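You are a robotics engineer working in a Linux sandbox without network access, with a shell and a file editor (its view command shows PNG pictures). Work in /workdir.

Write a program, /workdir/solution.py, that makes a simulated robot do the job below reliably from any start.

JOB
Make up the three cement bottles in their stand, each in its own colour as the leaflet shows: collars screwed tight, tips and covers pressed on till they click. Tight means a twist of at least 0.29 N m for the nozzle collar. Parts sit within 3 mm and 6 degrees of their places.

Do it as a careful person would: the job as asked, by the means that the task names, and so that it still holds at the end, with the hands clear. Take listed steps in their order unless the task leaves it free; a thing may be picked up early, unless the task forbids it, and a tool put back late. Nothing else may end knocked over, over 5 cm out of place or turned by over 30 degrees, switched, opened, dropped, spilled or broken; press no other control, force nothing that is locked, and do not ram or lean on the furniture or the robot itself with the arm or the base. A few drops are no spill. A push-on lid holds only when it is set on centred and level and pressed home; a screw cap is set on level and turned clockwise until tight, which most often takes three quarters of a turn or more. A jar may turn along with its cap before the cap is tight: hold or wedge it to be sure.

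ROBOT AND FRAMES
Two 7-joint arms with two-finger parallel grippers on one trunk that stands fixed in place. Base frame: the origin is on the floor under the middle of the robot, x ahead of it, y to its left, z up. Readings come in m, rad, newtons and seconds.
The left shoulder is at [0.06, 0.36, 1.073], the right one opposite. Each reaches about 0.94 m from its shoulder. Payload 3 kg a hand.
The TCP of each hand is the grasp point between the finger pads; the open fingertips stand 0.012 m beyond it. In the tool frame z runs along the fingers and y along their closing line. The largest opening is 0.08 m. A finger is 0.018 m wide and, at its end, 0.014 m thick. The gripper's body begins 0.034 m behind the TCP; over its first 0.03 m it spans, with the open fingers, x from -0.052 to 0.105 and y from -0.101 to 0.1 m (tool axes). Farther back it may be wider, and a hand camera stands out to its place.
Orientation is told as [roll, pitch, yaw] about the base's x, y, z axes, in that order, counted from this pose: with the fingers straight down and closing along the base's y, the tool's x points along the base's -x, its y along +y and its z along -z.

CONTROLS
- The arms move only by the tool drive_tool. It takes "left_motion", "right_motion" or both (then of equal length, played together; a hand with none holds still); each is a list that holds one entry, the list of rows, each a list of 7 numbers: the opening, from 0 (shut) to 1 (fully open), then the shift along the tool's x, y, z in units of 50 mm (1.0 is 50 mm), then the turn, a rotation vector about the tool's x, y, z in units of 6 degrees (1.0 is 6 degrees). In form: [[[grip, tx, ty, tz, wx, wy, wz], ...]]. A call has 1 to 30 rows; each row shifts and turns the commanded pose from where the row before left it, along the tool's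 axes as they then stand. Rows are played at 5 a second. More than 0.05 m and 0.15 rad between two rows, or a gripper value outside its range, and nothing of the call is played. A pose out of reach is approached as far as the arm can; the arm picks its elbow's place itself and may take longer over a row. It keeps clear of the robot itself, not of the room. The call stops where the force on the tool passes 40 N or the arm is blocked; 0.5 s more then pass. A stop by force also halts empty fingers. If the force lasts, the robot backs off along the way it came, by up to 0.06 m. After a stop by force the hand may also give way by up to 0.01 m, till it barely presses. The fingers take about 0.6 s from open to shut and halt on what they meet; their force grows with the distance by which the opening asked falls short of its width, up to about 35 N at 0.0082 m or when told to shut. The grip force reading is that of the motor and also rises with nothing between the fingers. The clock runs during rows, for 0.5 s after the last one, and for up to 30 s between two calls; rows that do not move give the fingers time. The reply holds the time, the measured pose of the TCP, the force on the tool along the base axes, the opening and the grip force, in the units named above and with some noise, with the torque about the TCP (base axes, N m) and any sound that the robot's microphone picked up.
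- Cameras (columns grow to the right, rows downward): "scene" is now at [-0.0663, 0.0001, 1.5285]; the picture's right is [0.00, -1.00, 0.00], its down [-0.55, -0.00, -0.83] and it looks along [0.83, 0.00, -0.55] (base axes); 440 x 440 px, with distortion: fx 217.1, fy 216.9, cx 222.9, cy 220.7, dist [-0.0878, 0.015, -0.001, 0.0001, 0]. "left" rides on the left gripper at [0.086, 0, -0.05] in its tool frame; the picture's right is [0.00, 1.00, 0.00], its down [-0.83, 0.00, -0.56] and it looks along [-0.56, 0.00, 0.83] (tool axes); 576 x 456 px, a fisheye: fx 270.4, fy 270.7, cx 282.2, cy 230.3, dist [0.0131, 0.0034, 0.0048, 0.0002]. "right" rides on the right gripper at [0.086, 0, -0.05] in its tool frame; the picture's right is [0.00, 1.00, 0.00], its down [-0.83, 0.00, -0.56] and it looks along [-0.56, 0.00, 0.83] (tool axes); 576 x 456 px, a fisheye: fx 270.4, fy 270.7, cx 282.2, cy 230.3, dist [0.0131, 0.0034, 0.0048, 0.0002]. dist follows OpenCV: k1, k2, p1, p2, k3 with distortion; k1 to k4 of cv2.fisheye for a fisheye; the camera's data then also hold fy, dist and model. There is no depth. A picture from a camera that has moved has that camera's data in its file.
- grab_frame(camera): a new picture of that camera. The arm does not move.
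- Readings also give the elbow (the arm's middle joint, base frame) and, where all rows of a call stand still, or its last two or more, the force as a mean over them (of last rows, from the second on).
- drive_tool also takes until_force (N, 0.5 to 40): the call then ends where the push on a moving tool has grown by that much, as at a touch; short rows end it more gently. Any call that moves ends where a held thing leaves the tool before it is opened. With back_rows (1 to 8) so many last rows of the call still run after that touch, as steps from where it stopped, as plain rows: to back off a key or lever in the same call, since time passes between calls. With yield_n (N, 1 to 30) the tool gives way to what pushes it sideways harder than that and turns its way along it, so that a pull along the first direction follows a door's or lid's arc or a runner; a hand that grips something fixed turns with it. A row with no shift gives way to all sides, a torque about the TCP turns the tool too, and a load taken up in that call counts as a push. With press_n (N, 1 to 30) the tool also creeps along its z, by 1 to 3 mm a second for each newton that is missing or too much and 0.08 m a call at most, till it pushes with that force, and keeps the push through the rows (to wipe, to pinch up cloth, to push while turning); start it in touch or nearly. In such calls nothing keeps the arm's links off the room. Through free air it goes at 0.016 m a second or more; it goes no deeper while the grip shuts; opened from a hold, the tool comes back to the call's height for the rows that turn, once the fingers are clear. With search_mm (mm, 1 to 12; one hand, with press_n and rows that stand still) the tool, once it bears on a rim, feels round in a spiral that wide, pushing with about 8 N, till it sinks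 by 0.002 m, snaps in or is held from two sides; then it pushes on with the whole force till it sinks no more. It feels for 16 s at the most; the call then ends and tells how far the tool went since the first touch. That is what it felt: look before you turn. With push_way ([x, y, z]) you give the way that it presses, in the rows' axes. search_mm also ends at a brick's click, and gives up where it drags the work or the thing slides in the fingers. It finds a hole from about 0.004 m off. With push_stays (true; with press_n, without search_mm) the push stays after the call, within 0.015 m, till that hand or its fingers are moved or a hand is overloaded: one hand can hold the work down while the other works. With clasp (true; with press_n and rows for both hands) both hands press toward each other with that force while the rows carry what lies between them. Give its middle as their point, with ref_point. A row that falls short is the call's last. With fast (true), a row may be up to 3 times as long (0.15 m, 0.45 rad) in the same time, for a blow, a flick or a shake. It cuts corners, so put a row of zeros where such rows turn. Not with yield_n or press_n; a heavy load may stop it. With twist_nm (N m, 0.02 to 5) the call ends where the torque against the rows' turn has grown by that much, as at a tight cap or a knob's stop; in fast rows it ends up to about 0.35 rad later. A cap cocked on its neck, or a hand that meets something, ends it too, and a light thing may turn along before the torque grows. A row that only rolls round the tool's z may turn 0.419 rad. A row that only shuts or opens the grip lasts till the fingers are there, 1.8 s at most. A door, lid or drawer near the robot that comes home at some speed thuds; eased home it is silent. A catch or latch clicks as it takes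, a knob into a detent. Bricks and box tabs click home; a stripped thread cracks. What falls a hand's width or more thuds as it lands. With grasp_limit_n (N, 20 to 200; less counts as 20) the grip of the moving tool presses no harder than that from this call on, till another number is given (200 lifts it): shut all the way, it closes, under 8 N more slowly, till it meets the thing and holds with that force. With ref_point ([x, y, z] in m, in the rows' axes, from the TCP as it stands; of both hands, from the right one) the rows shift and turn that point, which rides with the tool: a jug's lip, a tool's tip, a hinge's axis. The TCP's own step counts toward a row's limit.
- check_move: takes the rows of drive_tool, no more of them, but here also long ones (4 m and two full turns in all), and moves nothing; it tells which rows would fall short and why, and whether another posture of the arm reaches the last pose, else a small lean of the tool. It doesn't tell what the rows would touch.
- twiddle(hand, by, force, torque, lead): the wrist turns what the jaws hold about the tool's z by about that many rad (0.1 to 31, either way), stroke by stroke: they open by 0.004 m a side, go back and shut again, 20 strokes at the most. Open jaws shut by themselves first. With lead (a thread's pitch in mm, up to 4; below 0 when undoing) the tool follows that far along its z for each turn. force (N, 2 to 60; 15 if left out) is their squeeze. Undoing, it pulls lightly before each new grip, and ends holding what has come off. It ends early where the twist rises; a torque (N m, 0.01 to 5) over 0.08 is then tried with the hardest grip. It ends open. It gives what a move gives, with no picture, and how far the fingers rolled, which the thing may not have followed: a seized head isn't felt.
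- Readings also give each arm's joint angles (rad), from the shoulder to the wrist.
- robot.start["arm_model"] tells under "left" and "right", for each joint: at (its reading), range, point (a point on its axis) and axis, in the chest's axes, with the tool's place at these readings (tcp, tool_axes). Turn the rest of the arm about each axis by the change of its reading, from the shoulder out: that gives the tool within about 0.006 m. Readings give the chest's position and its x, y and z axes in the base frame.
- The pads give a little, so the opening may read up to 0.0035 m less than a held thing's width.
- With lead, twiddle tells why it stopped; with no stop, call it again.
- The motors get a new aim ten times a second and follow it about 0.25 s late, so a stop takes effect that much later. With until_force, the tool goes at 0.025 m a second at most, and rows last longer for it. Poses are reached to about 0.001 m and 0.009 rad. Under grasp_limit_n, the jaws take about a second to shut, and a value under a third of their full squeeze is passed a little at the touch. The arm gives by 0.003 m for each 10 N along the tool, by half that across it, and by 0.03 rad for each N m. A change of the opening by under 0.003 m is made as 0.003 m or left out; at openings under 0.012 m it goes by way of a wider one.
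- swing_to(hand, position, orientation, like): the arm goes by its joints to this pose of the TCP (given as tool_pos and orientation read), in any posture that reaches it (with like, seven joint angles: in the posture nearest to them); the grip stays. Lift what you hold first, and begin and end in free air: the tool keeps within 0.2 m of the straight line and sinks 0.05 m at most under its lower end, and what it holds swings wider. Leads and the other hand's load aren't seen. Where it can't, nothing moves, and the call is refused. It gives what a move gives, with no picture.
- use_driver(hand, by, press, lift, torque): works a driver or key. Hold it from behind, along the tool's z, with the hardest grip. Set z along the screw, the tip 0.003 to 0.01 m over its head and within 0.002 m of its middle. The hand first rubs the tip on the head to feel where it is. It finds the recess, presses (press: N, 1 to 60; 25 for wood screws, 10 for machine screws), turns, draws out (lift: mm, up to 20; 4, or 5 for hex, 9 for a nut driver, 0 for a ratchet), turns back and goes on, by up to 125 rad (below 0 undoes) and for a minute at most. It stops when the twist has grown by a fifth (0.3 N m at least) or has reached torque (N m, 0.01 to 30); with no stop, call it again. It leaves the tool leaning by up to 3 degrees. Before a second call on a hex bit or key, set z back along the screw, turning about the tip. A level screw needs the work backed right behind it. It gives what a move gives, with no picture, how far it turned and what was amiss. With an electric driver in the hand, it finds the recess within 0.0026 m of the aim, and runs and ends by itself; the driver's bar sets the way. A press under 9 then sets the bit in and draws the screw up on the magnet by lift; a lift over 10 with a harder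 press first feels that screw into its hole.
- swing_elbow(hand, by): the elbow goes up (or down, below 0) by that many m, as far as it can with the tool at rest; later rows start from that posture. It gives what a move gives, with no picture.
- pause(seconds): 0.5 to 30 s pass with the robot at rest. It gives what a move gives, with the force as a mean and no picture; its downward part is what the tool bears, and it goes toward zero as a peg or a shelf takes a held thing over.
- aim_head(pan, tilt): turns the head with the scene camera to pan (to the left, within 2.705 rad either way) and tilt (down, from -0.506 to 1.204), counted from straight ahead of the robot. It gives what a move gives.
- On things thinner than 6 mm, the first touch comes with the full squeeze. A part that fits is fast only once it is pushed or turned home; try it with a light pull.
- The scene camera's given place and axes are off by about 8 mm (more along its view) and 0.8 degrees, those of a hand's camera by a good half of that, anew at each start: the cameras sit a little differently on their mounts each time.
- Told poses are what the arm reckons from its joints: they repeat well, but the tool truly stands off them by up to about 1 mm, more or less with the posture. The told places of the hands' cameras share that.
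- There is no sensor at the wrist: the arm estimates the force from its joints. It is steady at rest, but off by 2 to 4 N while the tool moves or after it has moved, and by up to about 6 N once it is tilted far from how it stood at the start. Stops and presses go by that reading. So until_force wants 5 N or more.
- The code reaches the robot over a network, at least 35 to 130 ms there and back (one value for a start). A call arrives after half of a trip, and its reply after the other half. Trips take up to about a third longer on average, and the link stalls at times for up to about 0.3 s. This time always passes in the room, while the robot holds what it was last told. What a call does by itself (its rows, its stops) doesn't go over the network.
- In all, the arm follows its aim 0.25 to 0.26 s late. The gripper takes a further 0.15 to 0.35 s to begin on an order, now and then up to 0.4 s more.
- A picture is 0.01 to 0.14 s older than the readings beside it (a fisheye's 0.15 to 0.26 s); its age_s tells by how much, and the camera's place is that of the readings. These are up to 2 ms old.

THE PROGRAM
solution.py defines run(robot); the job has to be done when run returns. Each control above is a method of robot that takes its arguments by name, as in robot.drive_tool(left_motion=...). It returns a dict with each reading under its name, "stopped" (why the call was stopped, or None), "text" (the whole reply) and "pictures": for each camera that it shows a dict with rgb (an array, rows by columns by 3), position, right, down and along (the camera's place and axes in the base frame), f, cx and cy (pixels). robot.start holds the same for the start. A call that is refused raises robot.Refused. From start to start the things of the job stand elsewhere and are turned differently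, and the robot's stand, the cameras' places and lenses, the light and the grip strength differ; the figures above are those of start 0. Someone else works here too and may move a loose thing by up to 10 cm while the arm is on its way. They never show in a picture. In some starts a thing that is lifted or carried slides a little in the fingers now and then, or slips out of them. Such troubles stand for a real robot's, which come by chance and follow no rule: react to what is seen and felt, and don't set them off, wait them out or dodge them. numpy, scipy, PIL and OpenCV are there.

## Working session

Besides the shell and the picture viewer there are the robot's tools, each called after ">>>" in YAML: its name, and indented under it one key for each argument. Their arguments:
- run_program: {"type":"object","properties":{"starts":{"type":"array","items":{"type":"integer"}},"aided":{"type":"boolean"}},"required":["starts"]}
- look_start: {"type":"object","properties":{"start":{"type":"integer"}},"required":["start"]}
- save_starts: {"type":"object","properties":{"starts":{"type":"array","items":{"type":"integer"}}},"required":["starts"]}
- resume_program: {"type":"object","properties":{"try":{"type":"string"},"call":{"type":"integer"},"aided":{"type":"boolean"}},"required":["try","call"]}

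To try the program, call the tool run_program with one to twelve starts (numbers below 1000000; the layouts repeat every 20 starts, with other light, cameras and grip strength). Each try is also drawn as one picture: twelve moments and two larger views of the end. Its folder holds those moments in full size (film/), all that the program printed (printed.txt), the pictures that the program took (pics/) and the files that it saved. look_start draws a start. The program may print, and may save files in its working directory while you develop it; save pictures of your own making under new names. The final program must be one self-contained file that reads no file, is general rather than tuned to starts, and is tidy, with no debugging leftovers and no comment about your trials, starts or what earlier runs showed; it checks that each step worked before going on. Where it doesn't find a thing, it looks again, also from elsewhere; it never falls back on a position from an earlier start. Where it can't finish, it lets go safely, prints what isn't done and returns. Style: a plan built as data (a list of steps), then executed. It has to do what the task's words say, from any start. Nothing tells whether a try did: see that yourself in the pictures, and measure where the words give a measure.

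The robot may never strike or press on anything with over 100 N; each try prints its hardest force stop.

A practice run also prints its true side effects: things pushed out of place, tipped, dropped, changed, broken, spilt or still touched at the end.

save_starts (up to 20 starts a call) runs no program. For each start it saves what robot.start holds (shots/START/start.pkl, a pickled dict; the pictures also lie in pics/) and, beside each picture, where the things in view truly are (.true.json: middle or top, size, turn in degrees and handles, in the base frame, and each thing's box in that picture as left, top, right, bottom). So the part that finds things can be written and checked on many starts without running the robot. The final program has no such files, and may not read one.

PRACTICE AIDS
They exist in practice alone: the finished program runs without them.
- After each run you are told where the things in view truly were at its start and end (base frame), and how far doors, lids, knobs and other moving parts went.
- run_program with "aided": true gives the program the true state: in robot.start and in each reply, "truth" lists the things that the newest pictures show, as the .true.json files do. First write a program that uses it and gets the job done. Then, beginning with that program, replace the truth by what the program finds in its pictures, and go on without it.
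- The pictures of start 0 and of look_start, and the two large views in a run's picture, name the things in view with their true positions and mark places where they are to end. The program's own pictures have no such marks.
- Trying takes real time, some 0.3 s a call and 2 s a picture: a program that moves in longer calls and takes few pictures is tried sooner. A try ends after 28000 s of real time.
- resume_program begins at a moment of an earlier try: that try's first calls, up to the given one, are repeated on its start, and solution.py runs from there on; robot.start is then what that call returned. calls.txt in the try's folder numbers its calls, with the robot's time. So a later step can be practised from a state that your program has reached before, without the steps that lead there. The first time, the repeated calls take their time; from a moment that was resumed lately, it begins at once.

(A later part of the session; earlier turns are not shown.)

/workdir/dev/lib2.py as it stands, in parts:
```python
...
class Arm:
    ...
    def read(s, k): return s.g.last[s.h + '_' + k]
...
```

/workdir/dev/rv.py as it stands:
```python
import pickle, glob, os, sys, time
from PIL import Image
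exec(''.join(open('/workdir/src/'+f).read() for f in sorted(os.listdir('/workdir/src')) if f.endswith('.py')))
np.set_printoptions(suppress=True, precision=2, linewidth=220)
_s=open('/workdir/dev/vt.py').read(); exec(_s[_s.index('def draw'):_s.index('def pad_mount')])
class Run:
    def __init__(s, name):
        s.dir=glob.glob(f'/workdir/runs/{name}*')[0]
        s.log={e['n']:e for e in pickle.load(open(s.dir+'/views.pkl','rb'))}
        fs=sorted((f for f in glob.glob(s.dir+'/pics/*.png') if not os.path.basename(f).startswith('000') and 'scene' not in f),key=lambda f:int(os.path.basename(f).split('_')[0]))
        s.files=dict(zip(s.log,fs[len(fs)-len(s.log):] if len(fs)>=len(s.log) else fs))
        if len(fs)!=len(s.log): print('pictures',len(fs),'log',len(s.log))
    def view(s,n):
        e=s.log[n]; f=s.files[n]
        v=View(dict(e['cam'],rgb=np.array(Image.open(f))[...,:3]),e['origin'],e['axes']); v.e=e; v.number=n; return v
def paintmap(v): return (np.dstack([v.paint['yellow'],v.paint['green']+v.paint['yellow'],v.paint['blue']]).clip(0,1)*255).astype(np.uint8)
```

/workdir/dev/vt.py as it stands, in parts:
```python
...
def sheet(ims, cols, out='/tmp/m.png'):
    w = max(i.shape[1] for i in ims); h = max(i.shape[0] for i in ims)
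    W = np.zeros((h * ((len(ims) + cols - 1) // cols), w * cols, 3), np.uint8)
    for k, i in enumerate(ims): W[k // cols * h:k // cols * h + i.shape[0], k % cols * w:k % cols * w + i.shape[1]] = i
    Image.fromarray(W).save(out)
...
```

```bash
cd /workdir; sed -n 91,135p runs/027_start0/printed.txt | cut -c1-240; python3 - <<'E'
exec(open('/workdir/dev/rv.py').read())
r=Run('027'); ns=list(r.log); print(ns)
V=[r.view(n) for n in (18,21,85,120,299,317,489,508) if n in r.log]
sheet([v.rgb.astype(np.uint8) for v in V[:4]]+[paintmap(v) for v in V[:4]]+[v.rgb.astype(np.uint8) for v in V[4:]]+[paintmap(v) for v in V[4:]],4)
E
```

```text
   #324 load False d [-0.2  0.  -0.3] rot [ 0.  -1.5 -0. ] m 0.41 iou 0.75 w 25.6 | prior err [-0.2  0.7 -1.1] tilt 0.3/1 yaw -30.0 | fit err [-0.5  0.6 -0.8] tilt 1.7/1 yaw -30.0
   #333 load False d [-0.1 -0.  -0.2] rot [ 0.2 -1.5 -0.1] m 0.38 iou 0.76 w 25.6 | prior err [-0.   0.4 -0.1] tilt 0.5/1 yaw -29.0 | fit err [-0.3  0.3  0.1] tilt 2.0/1 yaw -29.0
   #343 green collar ok [755.5  55.9 807.1] moved 0.7 m 0.93 iou 0.84 err [-0.5 -0.1 -1.1] tilt 0.2/0 yaw -29.0
== #343 t=382 real 592 cpu 38: screw the green collar down
   #353 green collar ok [755.4  55.7 807. ] moved 0.2 m 0.90 iou 0.87 err [-0.5 -0.2 -1.2] tilt 0.4/0 yaw -29.0
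   #353 green bottle NO [755.7  55.8 733.7] moved 1.2 m 0.39 iou 0.17 err [-0.4 -0.6 -0.3] tilt 0.7/0 yaw -90.0
screw the green collar down: the green collar is not to be seen on its bottle
   #361 green collar ok [755.4  55.7 806.7] moved 0.4 m 0.90 iou 0.87 err [-0.5 -0.1 -1.6] tilt 0.6/0 yaw -29.0
   #361 green bottle NO [755.8  56.8 732.4] moved 2.2 m 0.45 iou 0.16 err [-0.2  0.  -1.6] tilt 1.2/0 yaw -90.0
screw the green collar down: the green collar is not to be seen on its bottle
   #369 green collar ok [755.7  55.8 806.7] moved 0.3 m 0.85 iou 0.87 err [-0.3 -0.  -1.6] tilt 0.5/0 yaw -29.0
   #369 green bottle NO [755.7  57.1 732.4] moved 2.5 m 0.43 iou 0.16 err [-0.   0.1 -1.6] tilt 1.7/0 yaw -90.0
screw the green collar down: the green collar is not to be seen on its bottle
   #377 green collar ok [755.8  56.1 806.3] moved 0.5 m 0.93 iou 0.88 err [-0.1  0.2 -1.9] tilt 0.4/0 yaw -29.0
   #377 green bottle NO [755.9  56.6 732.7] moved 1.9 m 0.45 iou 0.17 err [-0.1 -0.2 -1.3] tilt 1.1/0 yaw -90.0
screw the green collar down: the green collar is not to be seen on its bottle
   #385 green collar ok [755.5  55.9 806.6] moved 0.5 m 0.85 iou 0.86 err [-0.4 -0.  -1.6] tilt 0.7/0 yaw -29.0
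   #385 green bottle NO [755.8  56.4 732.5] moved 1.8 m 0.46 iou 0.16 err [-0.1 -0.1 -1.5] tilt 0.8/0 yaw -90.0
screw the green collar down: the green collar is not to be seen on its bottle
== #385 t=427 real 653 cpu 43: let go
== #386 t=430 real 655 cpu 43: clear the hands
== #388 t=435 real 659 cpu 44: set the yellow collar on its bottle
   grasp yellow collar right cost 0.84 yaw 90 lean 14 cam -0.25 goal 0 cpu 0.9
   #396 yellow collar ok [ 830.  -244.4  727.5] moved 1.4 m 1.00 iou 0.78 err [-0.   0.5 -0.8] tilt 0.4/0 yaw -90.0
   grasp yellow collar right cost 0.69 yaw 90 lean 14 cam -0.25 goal 0 cpu 0.8
set the yellow collar on its bottle: the yellow collar is not between the open fingers
   grasp yellow collar right cost 0.69 yaw 90 lean 14 cam -0.25 goal 0 cpu 0.7
   #417 yellow collar ok [ 829.8 -244.4  727.6] moved 0.2 m 0.98 iou 0.78 err [-0.2  0.4 -0.6] tilt 1.0/0 yaw -90.0
   grasp yellow collar right cost 0.69 yaw 90 lean 14 cam -0.25 goal 0 cpu 0.8
set the yellow collar on its bottle: the yellow collar is not between the open fingers
   grasp yellow collar right cost 0.69 yaw 90 lean 14 cam -0.25 goal 0 cpu 0.8
   #439 yellow collar ok [ 829.9 -243.8  727.2] moved 0.8 m 0.97 iou 0.79 err [-0.1  1.1 -1.1] tilt 0.4/0 yaw -90.0
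   grasp yellow collar right cost 0.74 yaw 90 lean 14 cam -0.25 goal 0 cpu 0.9
set the yellow collar on its bottle: the yellow collar is not between the open fingers
   grasp yellow collar right cost 0.74 yaw 90 lean 14 cam -0.25 goal 0 cpu 0.8
   #461 yellow collar ok [ 829.9 -244.8  728. ] moved 1.3 m 0.97 iou 0.78 err [-0.1 -0.1 -0.3] tilt 1.0/0 yaw -90.0
   grasp yellow collar right cost 0.73 yaw 90 lean 14 cam -0.25 goal 0 cpu 0.9
   #475 load True d [-0.4  0.2 -1.2] rot [-2.5  1.5  0.6] m 0.56 iou 0.82 w 25.6 | prior err [-0.9  0.4 -2. ] tilt 1.0/3 yaw -90.0 | fit err [-0.5  0.9 -0.8] tilt 2.4/3 yaw -90.0
   #482 yellow bottle ok [756.  -19.1 733.5] moved 0.7 m 0.73 iou 0.70 err [ 0.1 -0.2 -0.5] tilt 1.2/0 yaw -120.0
   #482 load True d [-0.6  0.1  1.3] rot [-0.1  2.8 -0.1] m 0.40 iou 0.77 w 25.6 | prior err [-0.3  0.5 -0.6] tilt 0.3/1 yaw -165.0 | fit err [ 1.2  1.  -1.7] tilt 3.0/1 yaw -165.0
   #489 load False d [-0.3  0.1  0.3] rot [-0.  -0.1  0. ] m 0.43 iou 0.79 w 25.6 | prior err [ 1.3  0.9 -1.5] tilt 0.2/3 yaw -165.0 | fit err [ 1.7  1.  -1.6] tilt 0.1/3 yaw -165.0
   #499 yellow collar ok [755.4 -19.2 807.5] moved 1.2 m 0.95 iou 0.81 err [ 0.2 -0.3 -0.7] tilt 0.6/0 yaw -165.0
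== #499 t=548 real 815 cpu 57: screw the yellow collar down
   #508 yellow collar ok [755.4 -19.2 806.8] moved 0.7 m 0.90 iou 0.87 err [ 0.5 -0.1 -1.4] tilt 0.5/0 yaw -165.0
   #508 yellow bottle NO [755.3 -18.4 733.7] moved 0.9 m 0.43 iou 0.17 err [ 0.2 -0.2 -0.3] tilt 1.2/0 yaw -120.0
[3, 6, 9, 12, 18, 21, 27, 30, 36, 39, 45, 48, 54, 57, 63, 66, 72, 75, 82, 85, 100, 104, 108, 111, 120, 125, 128, 134, 139, 142, 147, 152, 155, 160, 165, 168, 173, 188, 191, 206, 210, 214, 217, 226, 234, 237, 242, 245, 257, 261, 266, 270, 278, 286, 289, 296, 299, 313, 317, 321, 324, 333, 340, 343, 350, 353, 358, 361, 366, 369, 374, 377, 382, 385, 393, 396, 409, 414, 417, 431, 436, 439, 453, 458, 461, 471, 475, 479, 482, 489, 496, 499, 505, 508, 513, 516, 521, 524, 529, 532, 537, 540]
```

View /tmp/m.png

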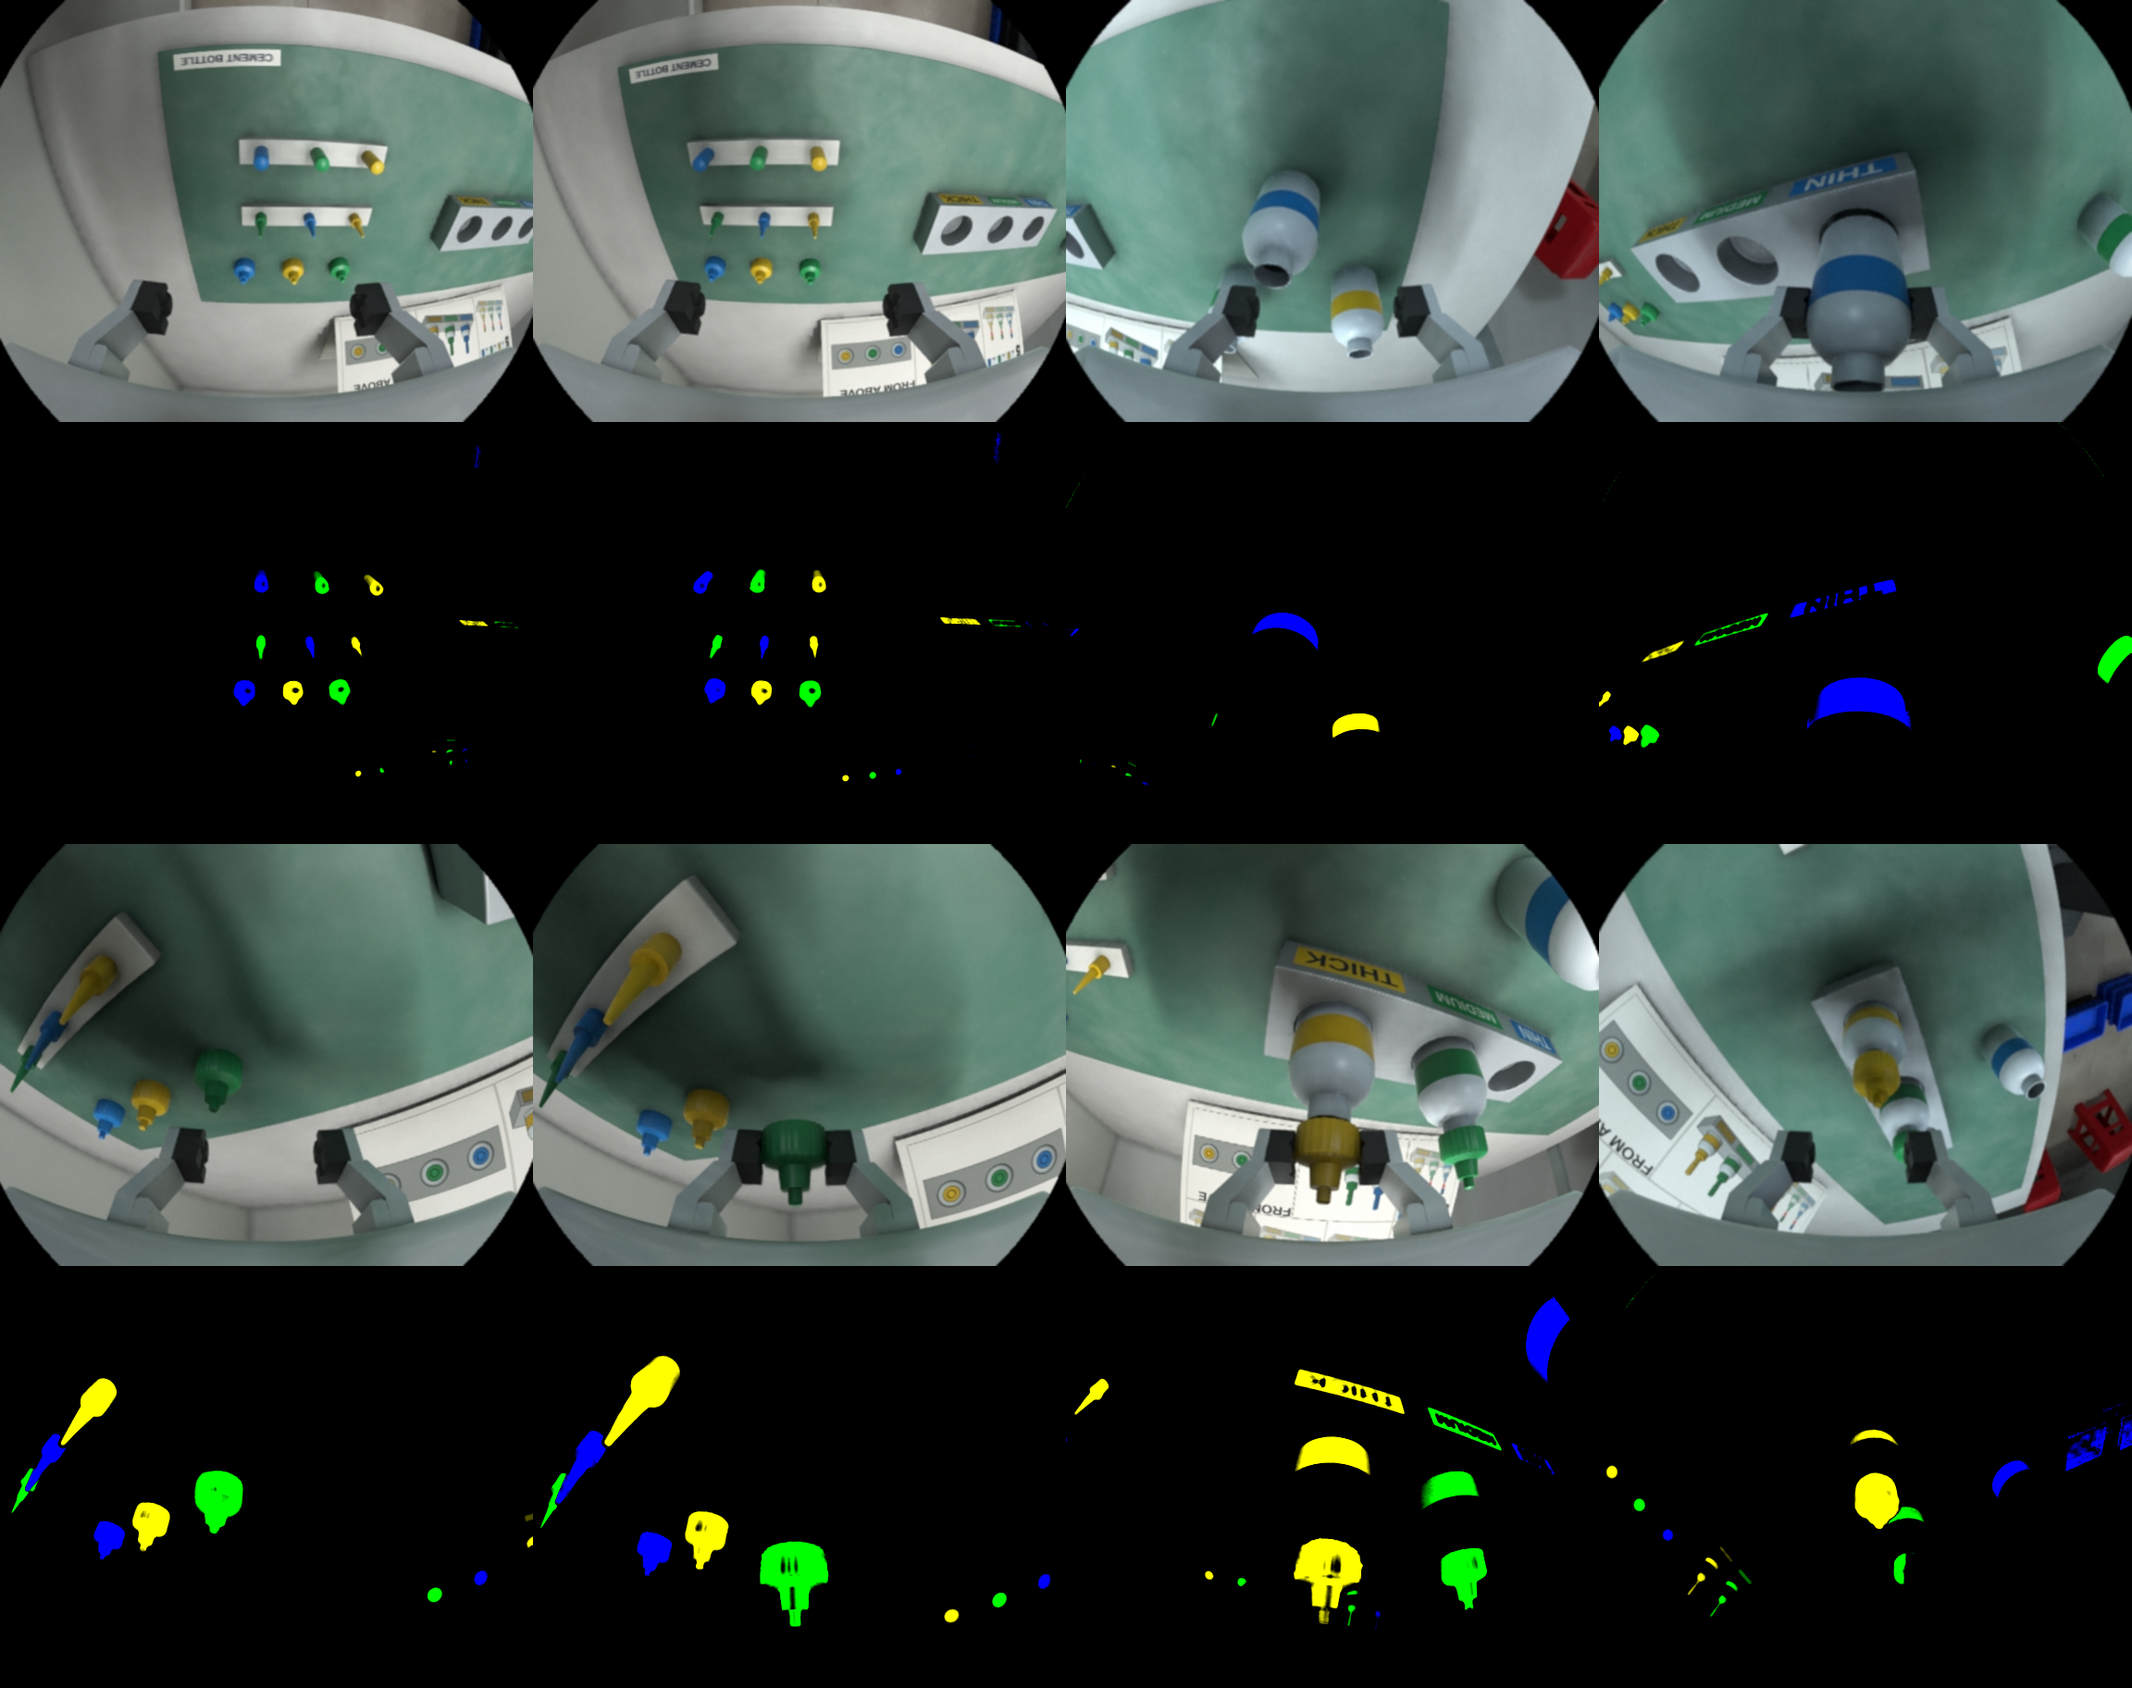

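```bash
cd /workdir; ls; wc -l src/*; cat build.sh; cat src/a_head.py src/b_vision.py
```

```text
build.sh
dev
pics
runs
shots
solution.py
src
start0
   48 src/a_head.py
  291 src/b_vision.py
  189 src/c_arm.py
  113 src/d_things.py
  515 src/e_job.py
 1156 total
#!/bin/bash
# build.sh final | build.sh dev ["stop words"]
cd /workdir
cat src/a_head.py src/b_vision.py src/c_arm.py src/d_things.py src/e_job.py > solution.py
if [ "$1" = dev ]; then printf '\nSTOP_AT = "%s"\n' "$2" >> solution.py; cat dev/addon.py >> solution.py; fi
python3 -c "import ast;ast.parse(open('solution.py').read())" && wc -l solution.py
"""Makes up three cement bottles: bottles into the stand, collars screwed tight, tips and covers clicked on."""
from collections import namedtuple
from itertools import product

import cv2
import numpy as np
from scipy.spatial.transform import Rotation

MM = 0.001
UP = np.array([0.0, 0.0, 1.0])
FINGERS_DOWN = np.diag([-1.0, 1.0, -1.0])


class Trouble(Exception):
    """A step did not go as it should; the text tells what was seen or felt."""


def turn(vector):
    return Rotation.from_rotvec(vector).as_matrix()


def turn_of(matrix):
    return Rotation.from_matrix(matrix).as_rotvec()


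def length(vectors):
    return np.linalg.norm(vectors, axis=-1)


def unit(vectors):
    return vectors / (length(vectors)[..., None] + 1e-12)


def bearing(vector):
    return np.arctan2(vector[1], vector[0])


def swing(start, end):
    """The rotation vector that takes one direction to another the shortest way."""
    normal = np.cross(start, end)
    return unit(normal) * np.arctan2(length(normal), start @ end)


def axes_along(axis):
    """Axes whose z is the given one and whose y is level."""
    return turn(UP * bearing(axis)) @ turn([0, length(swing(UP, axis)), 0])


# ---------------------------------------------------------------- shapes

COLOURS = {'blue': (-0.92, 0.46), 'green': (-0.97, -0.47), 'yellow': (0.16, -1.25)}  # log(R/G), log(B/G)


def along(corners, spacing):
    """Points spread over a chain of straight lines, and the lines' directions there."""
    points, ways = [], []
    for a, b in zip(corners[:-1], corners[1:]):
        count = max(1, int(length(b - a) / spacing))
        points.append(a + (b - a) * ((np.arange(count) + 0.5) / count)[:, None])
        ways.append(np.tile(unit(b - a), (count, 1)))
    return np.vstack(points), np.vstack(ways)


def circle(radius, height, spacing):
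    """Points round a level circle, and the outward directions there."""
    count = int(2 * np.pi * radius / spacing) + 1
    angle = np.arange(count) * 2 * np.pi / count
    outward = np.c_[np.cos(angle), np.sin(angle), np.zeros(count)]
    return outward * radius + height * UP, outward


def across(points, ways, outward, eye):
    """Directions that cross an edge squarely as the eye sees it, pointing outward."""
    normals = unit(np.cross(ways, points - eye))
    return normals * np.where(np.sum(normals * outward, 1) < 0, -1.0, 1.0)[:, None]


class Lathe:
    """A round part: (height, radius) pairs from its foot up, its coloured heights and its hidden depth, in mm."""

    def __init__(self, profile, band=None, sunk=-1):
        self.heights, self.radii = np.array(profile, float).T * MM
        self.sunk = sunk * MM
        self.height, self.radius = self.heights[-1], self.radii.max()
        self.band = None if band is None else np.array(band) * MM
        self.spacing = self.radius / 10
        levels = np.union1d(self.heights, [] if band is None else self.band)
        angle = np.arange(20) * np.pi / 10
        round_trip = np.c_[np.cos(angle), np.sin(angle), np.zeros(20)]
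        self.rings = np.array([round_trip * self.radius_at(height) + height * UP for height in levels])
        self.painted = [band is None or self.band[0] <= height < self.band[1] for height in levels[:-1]]
        self.surface = np.vstack([circle(self.radius_at(height), height, 6 * MM)[0]
                                  for height in np.linspace(0, self.height, int(self.height / (6 * MM)) + 2)])

    def radius_at(self, height):
        return np.interp(height, self.heights, self.radii)

    def holds(self, points):
        height = points[..., 2]
        within = np.hypot(points[..., 0], points[..., 1]) < self.radius_at(height)
        return within & (height > 0) & (height < self.height)

    def outline(self, eye):
        """Edge points as seen from the eye, the directions across them, and which bound the colour."""
        far = length(eye[:2])
        pieces = []
        for height, radius in zip(self.heights, self.radii):
            points, outward = circle(radius, height, self.spacing)
            pieces.append((points, np.cross(UP, outward), outward))
        for h0, h1, r0, r1 in zip(self.heights[:-1], self.heights[1:], self.radii[:-1], self.radii[1:]):
            cosine = (r0 + (r1 - r0) / (h1 - h0) * (eye[2] - h0)) / far
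            for angle in bearing(eye) + np.array([-1, 1]) * np.arccos(cosine) if abs(cosine) < 1 else ():
                outward = np.array([np.cos(angle), np.sin(angle), 0.0])
                points, ways = along([outward * r0 + h0 * UP, outward * r1 + h1 * UP], self.spacing)
                pieces.append((points, ways, np.tile(outward, (len(points), 1))))
        points, ways, outward = (np.vstack(column) for column in zip(*pieces))
        normals = across(points, ways, outward, eye)
        depths = np.linspace(-1, 1, 161)[:, None] ** 3 * np.hypot(self.height, 2 * self.radius)
        sights = depths * unit(points - eye)[:, None]
        hit = [self.holds((points + side * normals * 0.15 * MM)[:, None] + sights).any(1) for side in (1, -1)]
        keep = (hit[0] != hit[1]) & (points[:, 2] > self.sunk)
        points, normals = points[keep], np.where(hit[0][:, None], -normals, normals)[keep]
        if self.band is None:
            return points, normals, np.ones(len(points), bool)
        coloured = (points[:, 2] > self.band[0]) & (points[:, 2] < self.band[1])
        for height, side in zip(self.band, (-UP, UP)):
            ring, outward = circle(self.radius, height, self.spacing)
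            front = np.sum(unit(eye - ring) * outward, 1) > 0.2
            points = np.vstack([points, ring[front]])
            normals = np.vstack([normals, across(ring, np.cross(UP, outward), side, eye)[front]])
            coloured = np.r_[coloured, np.ones(front.sum(), bool)]
        return points, normals, coloured


class StandShape:
    """The stand, with its origin in the middle of its top, x to the back and y along the pockets."""
    HALF = np.array([34.0, 112.0]) * MM
    HEIGHT, POCKET, PITCH, DEPTH = 28 * MM, 21.75 * MM, 75 * MM, 22 * MM

    def __init__(self, empty_pockets):
        self.empty_pockets = empty_pockets
        corners = np.c_[self.HALF * [(1, 1), (1, -1), (-1, -1), (-1, 1), (1, 1)], np.zeros(5)]
        self.edge, self.ways = along(corners, 4 * MM)
        self.rings, self.painted = np.array([self.edge - 4 * MM * UP, self.edge]), [True]

    def outline(self, eye):
        pieces = [(self.edge, self.ways, np.cross(UP, self.ways))]
        for place in self.empty_pockets:
            rim, outward = circle(self.POCKET, 0.0, 2 * MM)
            pieces.append((rim + [0, place * self.PITCH, 0], np.cross(UP, outward), -outward))
        points, ways, outward = (np.vstack(column) for column in zip(*pieces))
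        return points, across(points, ways, outward, eye), np.zeros(len(points), bool)


class PadShape:
    """The black pad of one open finger as its own hand's camera sees it, in the tool frame."""
    CHAINS = ([(6, -1.0, 11.7), (6, 9.0, 11.8)], [(9, 9.15, 8.0), (9, 9.2, -4.5)], [(8, 8.4, -5.2), (-8, 8.4, -5.2)],
              [(-9, 7.5, -5.25), (-9, 0.5, -5.2)], [(-9, 0.1, -4.5), (-9, 0.1, 0.0)],
              [(-9, -0.2, 7.0), (-6, -0.2, 11.0), (-3, -0.2, 12.0)])

    def __init__(self, side):
        self.scale = np.array([1, side, 1]) * MM

    def outline(self, eye):
        chains = [along((np.array(chain) + [0, 40, 0]) * self.scale, 0.7 * MM) for chain in self.CHAINS]
        points, ways = (np.vstack(column) for column in zip(*chains))
        return points, across(points, ways, points - [0, 44, 3] * self.scale, eye), np.ones(len(points), bool)


# ---------------------------------------------------------------- seeing

class View:
    """One picture of a hand's fisheye camera, and where it was taken from."""

    def __init__(self, picture, origin, axes):
        self.origin, self.axes = origin, axes
        self.focus = np.array([picture['f'], picture['fy']])
        self.centre = np.array([picture['cx'], picture['cy']])
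        self.dist = np.array(picture['dist'])
        self.rgb = cv2.GaussianBlur(picture['rgb'].astype(np.float32), (0, 0), 0.6)
        logs = np.log(self.rgb + 6)
        chroma = logs[..., [0, 2]] - logs[..., 1:2]
        usable = chroma[::3, ::3][((self.rgb.min(2) > 40) & (self.rgb.max(2) < 245))[::3, ::3]]
        white = np.array([0.02, -0.07])
        for spread in (0.22, 0.15, 0.12):
            white = np.median(usable[length(usable - white) < spread], 0)
        self.paint = {}
        for name, tint in COLOURS.items():
            share = (chroma - white) @ tint / np.dot(tint, tint)
            stray = np.abs((chroma - white) @ [tint[1], -tint[0]]) / np.dot(tint, tint)
            self.paint[name] = (np.clip(4 * share - 1.7, 0, 1) * np.clip(3 - 6 * stray / share.clip(0.1), 0, 1)).astype(np.float32)
        self.paint['black'] = -logs.mean(2)
        self.paint['grey'] = np.clip(2 - length(chroma - white) / 0.1, 0, 1).astype(np.float32) * (self.rgb.max(2) > 25)

    def stretch(self, angle):
        return 1 + sum(k * angle ** (2 * n + 2) for n, k in enumerate(self.dist))

    def project(self, points):
        local = (points - self.origin) @ self.axes
        aside = np.hypot(local[..., 0], local[..., 1]) + 1e-12
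        angle = np.arctan2(aside, local[..., 2])
        return self.centre + self.focus * local[..., :2] * (angle * self.stretch(angle) / aside)[..., None]

    def ray(self, pixel):
        offset = (pixel - self.centre) / self.focus
        angle = bent = length(offset) + 1e-12
        for _ in range(5):
            angle = bent / self.stretch(angle)
        return self.axes @ np.r_[np.sin(angle) * offset / bent, np.cos(angle)]

    def patches(self, colour):
        """The middles of the patches of a colour."""
        mask = cv2.morphologyEx((self.paint[colour] > 0.5).astype(np.uint8), cv2.MORPH_CLOSE, np.ones((3, 3)))
        _, _, stats, middles = cv2.connectedComponentsWithStats(mask)
        return middles[1:][stats[1:, cv2.CC_STAT_AREA] >= 30]

    def overlap(self, shape, colour, place, axes):
        """How well a part's colour, in that pose, would cover the colour seen there (0 to 1), and its middle."""
        rings = place + shape.rings @ axes.T
        pixels = self.project(rings)
        low = np.maximum(pixels.min((0, 1)).astype(int) - 5, 0)
        high = np.maximum(pixels.max((0, 1)).astype(int) + 6, 0)
        seen = self.paint[colour][low[1]:high[1], low[0]:high[0]]
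        mask = np.zeros(seen.shape, np.uint8)
        for k in np.argsort(-length((rings[1:] + rings[:-1]).mean(1) / 2 - self.origin)) if seen.size else ():
            hull = cv2.convexHull(((pixels[k:k + 2] - low) * 16).reshape(-1, 2).astype(np.int32))
            cv2.fillConvexPoly(mask, hull, int(shape.painted[k]), shift=4)
        if not mask.any():
            return 0.0, pixels.mean((0, 1))
        return np.minimum(seen, mask).sum() / np.maximum(seen, mask).sum(), low + np.argwhere(mask).mean(0)[::-1]

    @staticmethod
    def sample(image, pixels):
        return cv2.remap(image, pixels.astype(np.float32), None, cv2.INTER_LINEAR, borderMode=cv2.BORDER_REPLICATE)

    def lines(self, points, normals):
        """Pixels of edge points, the directions across them in the picture, and metres per pixel that way."""
        pixels = self.project(points)
        step = (self.project(points + normals * 0.1 * MM) - pixels) / (0.1 * MM)
        return pixels, unit(step), 1 / length(step)

    def rough_offsets(self, points, normals, coloured, colour, reach):
        """How far each edge point is off along its normal when the outline slides as a whole, in m."""
        pixels, ways, scale = self.lines(points, normals)
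        limit = int(np.clip(reach / np.median(scale), 2, 40))
        shifts = np.mgrid[-limit:limit + 1, -limit:limit + 1].reshape(2, -1).T
        spots, step = pixels[:, None] + shifts, 1.5 * ways[:, None]
        change = self.sample(self.rgb, spots - step) - self.sample(self.rgb, spots + step)
        score = np.minimum(length(change) / 80, 0.5)
        if coloured.any():
            paint = self.paint[colour]
            score[coloured] = (self.sample(paint, spots - step) - self.sample(paint, spots + step))[coloured]
        best = shifts[np.argmax(score.mean(0) - 0.03 * np.sum(shifts ** 2, 1) / limit ** 2)]
        return ways @ best * scale, scale, np.ones(len(points))

    def edge_offsets(self, points, normals, coloured, colour, reach):
        """How far the nearest fitting edge lies from each point along its normal, in m, and how clear it is."""
        pixels, ways, scale = self.lines(points, normals)
        steps = np.arange(-reach - 1.5, reach + 1.6, 0.5)
        spots = pixels[:, None] + steps[:, None] * ways[:, None]
        sideways = (ways @ [[0, 1], [-1, 0]])[:, None]
        tones = sum(self.sample(self.rgb, spots + side * sideways) for side in (-1, 0, 1)) / 3
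        slope = length(tones[:, 2:] - tones[:, :-2])[:, 1:-1]
        score = slope[:, 1:-1] * (slope[:, 1:-1] >= np.maximum(slope[:, 2:], slope[:, :-2]))
        if coloured.any():
            paint = self.sample(self.paint[colour], spots)
            score[coloured] *= np.clip(2 * (paint[:, :-6] - paint[:, 6:]), 0, 1)[coloured]
        best = np.argmax(np.sqrt(score) * (1 - 0.6 * (steps[3:-3] / reach) ** 2), axis=1)
        rows = np.arange(len(points))
        before, peak, after = (slope[rows, best + k] for k in range(3))
        fine = np.clip((before - after) / (4 * np.minimum(before - 2 * peak + after, -1e-6)), -0.25, 0.25)
        shown = (np.abs(pixels - self.centre) < np.array(self.rgb.shape[1::-1]) / 2 - 8).all(1)
        return (steps[3:-3][best] + fine) * scale, scale, np.clip(score[rows, best] / 6 - 0.4, 0, 1) * shown


def fit(views, shapes, colour, place, axes, doubt, frame=np.eye(3), reach=10 * MM):
    """Move shapes, as one body, till their outlines lie on the edges in the views.

    doubt tells how far the given pose may be off: three shifts and three turns along the frame's axes.
    Returns the place, the axes and the share of the outline that lies on edges.
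    """
    state, stiffness = np.zeros(7), np.diag(1 / np.r_[doubt, 0.4] ** 2)
    for search, tolerance in ((None, 1e3), (None, 1e3), (4, 2), (3, 1.2), (2, 0.8), (2, 0.6), (2, 0.6)):
        now, lean = place + frame @ state[:3], turn(frame @ state[3:6]) @ axes
        rows, misses, weights = [], [], []
        for view, shape in product(views, shapes):
            points, normals, coloured = shape.outline((view.origin - now) @ lean)
            levers, normals = points @ lean.T, normals @ lean.T
            if search is None:
                offsets, scale, clear = view.rough_offsets(now + levers, normals, coloured, colour, reach)
            else:
                offsets, scale, clear = view.edge_offsets(now + levers, normals, coloured, colour, search)
            slopes = np.c_[normals @ frame, np.cross(levers, normals) @ frame] / scale[:, None]
            rows.append(np.c_[slopes, np.ones(len(points))] * (np.arange(7) < (7 if search else 3)))
            misses.append(offsets / scale - state[6])
            weights.append(clear)
        rows, misses, weights = np.vstack(rows), np.concatenate(misses), np.concatenate(weights)
        step = np.zeros(7)
        for _ in range(4):
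            trust = weights / (1 + ((misses - rows @ step) / tolerance) ** 2) ** 2
            step = np.linalg.solve(rows.T * trust @ rows + stiffness, rows.T * trust @ misses - stiffness @ state)
        state += step
        reach = 2 * MM
    matched = np.mean((np.abs(misses - rows @ step) < 0.8) & (weights > 0.3))
    return place + frame @ state[:3], turn(frame @ state[3:6]) @ axes, matched




def meet(views, pixels):
    """The point nearest to the rays through one pixel of each view, and how far it lies from them."""
    rays = [view.ray(pixel) for view, pixel in zip(views, pixels)]
    flats = [np.eye(3) - np.outer(ray, ray) for ray in rays]
    point = np.linalg.solve(sum(flats) + 1e-9 * np.eye(3), sum(flat @ view.origin for flat, view in zip(flats, views)))
    return point, max(length(flat @ (point - view.origin)) for flat, view in zip(flats, views))


def spots(views, colour):
    """The places in the room where all the views show a patch of the colour."""
    meetings = (meet(views, pixels) for pixels in product(*(view.patches(colour) for view in views)))
    return [point for point, miss in meetings if miss < 4 * MM]


def overlap(views, shape, colour, place, axes):
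    return np.mean([view.overlap(shape, colour, place, axes)[0] for view in views])


def lay_on(views, shape, colour, spot, axes):
    """Centre a shape with these axes on the patch of colour at a spot; returns how well it covers it, and its place."""
    place = spot - axes @ shape.rings.mean((0, 1))
    place = place + spot - meet(views, [view.overlap(shape, colour, place, axes)[1] for view in views])[0]
    return overlap(views, shape, colour, place, axes), place


def painted(views, colour, points):
    """The share of the points that show the colour."""
    return np.mean([view.sample(view.paint[colour], view.project(points)[None]) for view in views])
```

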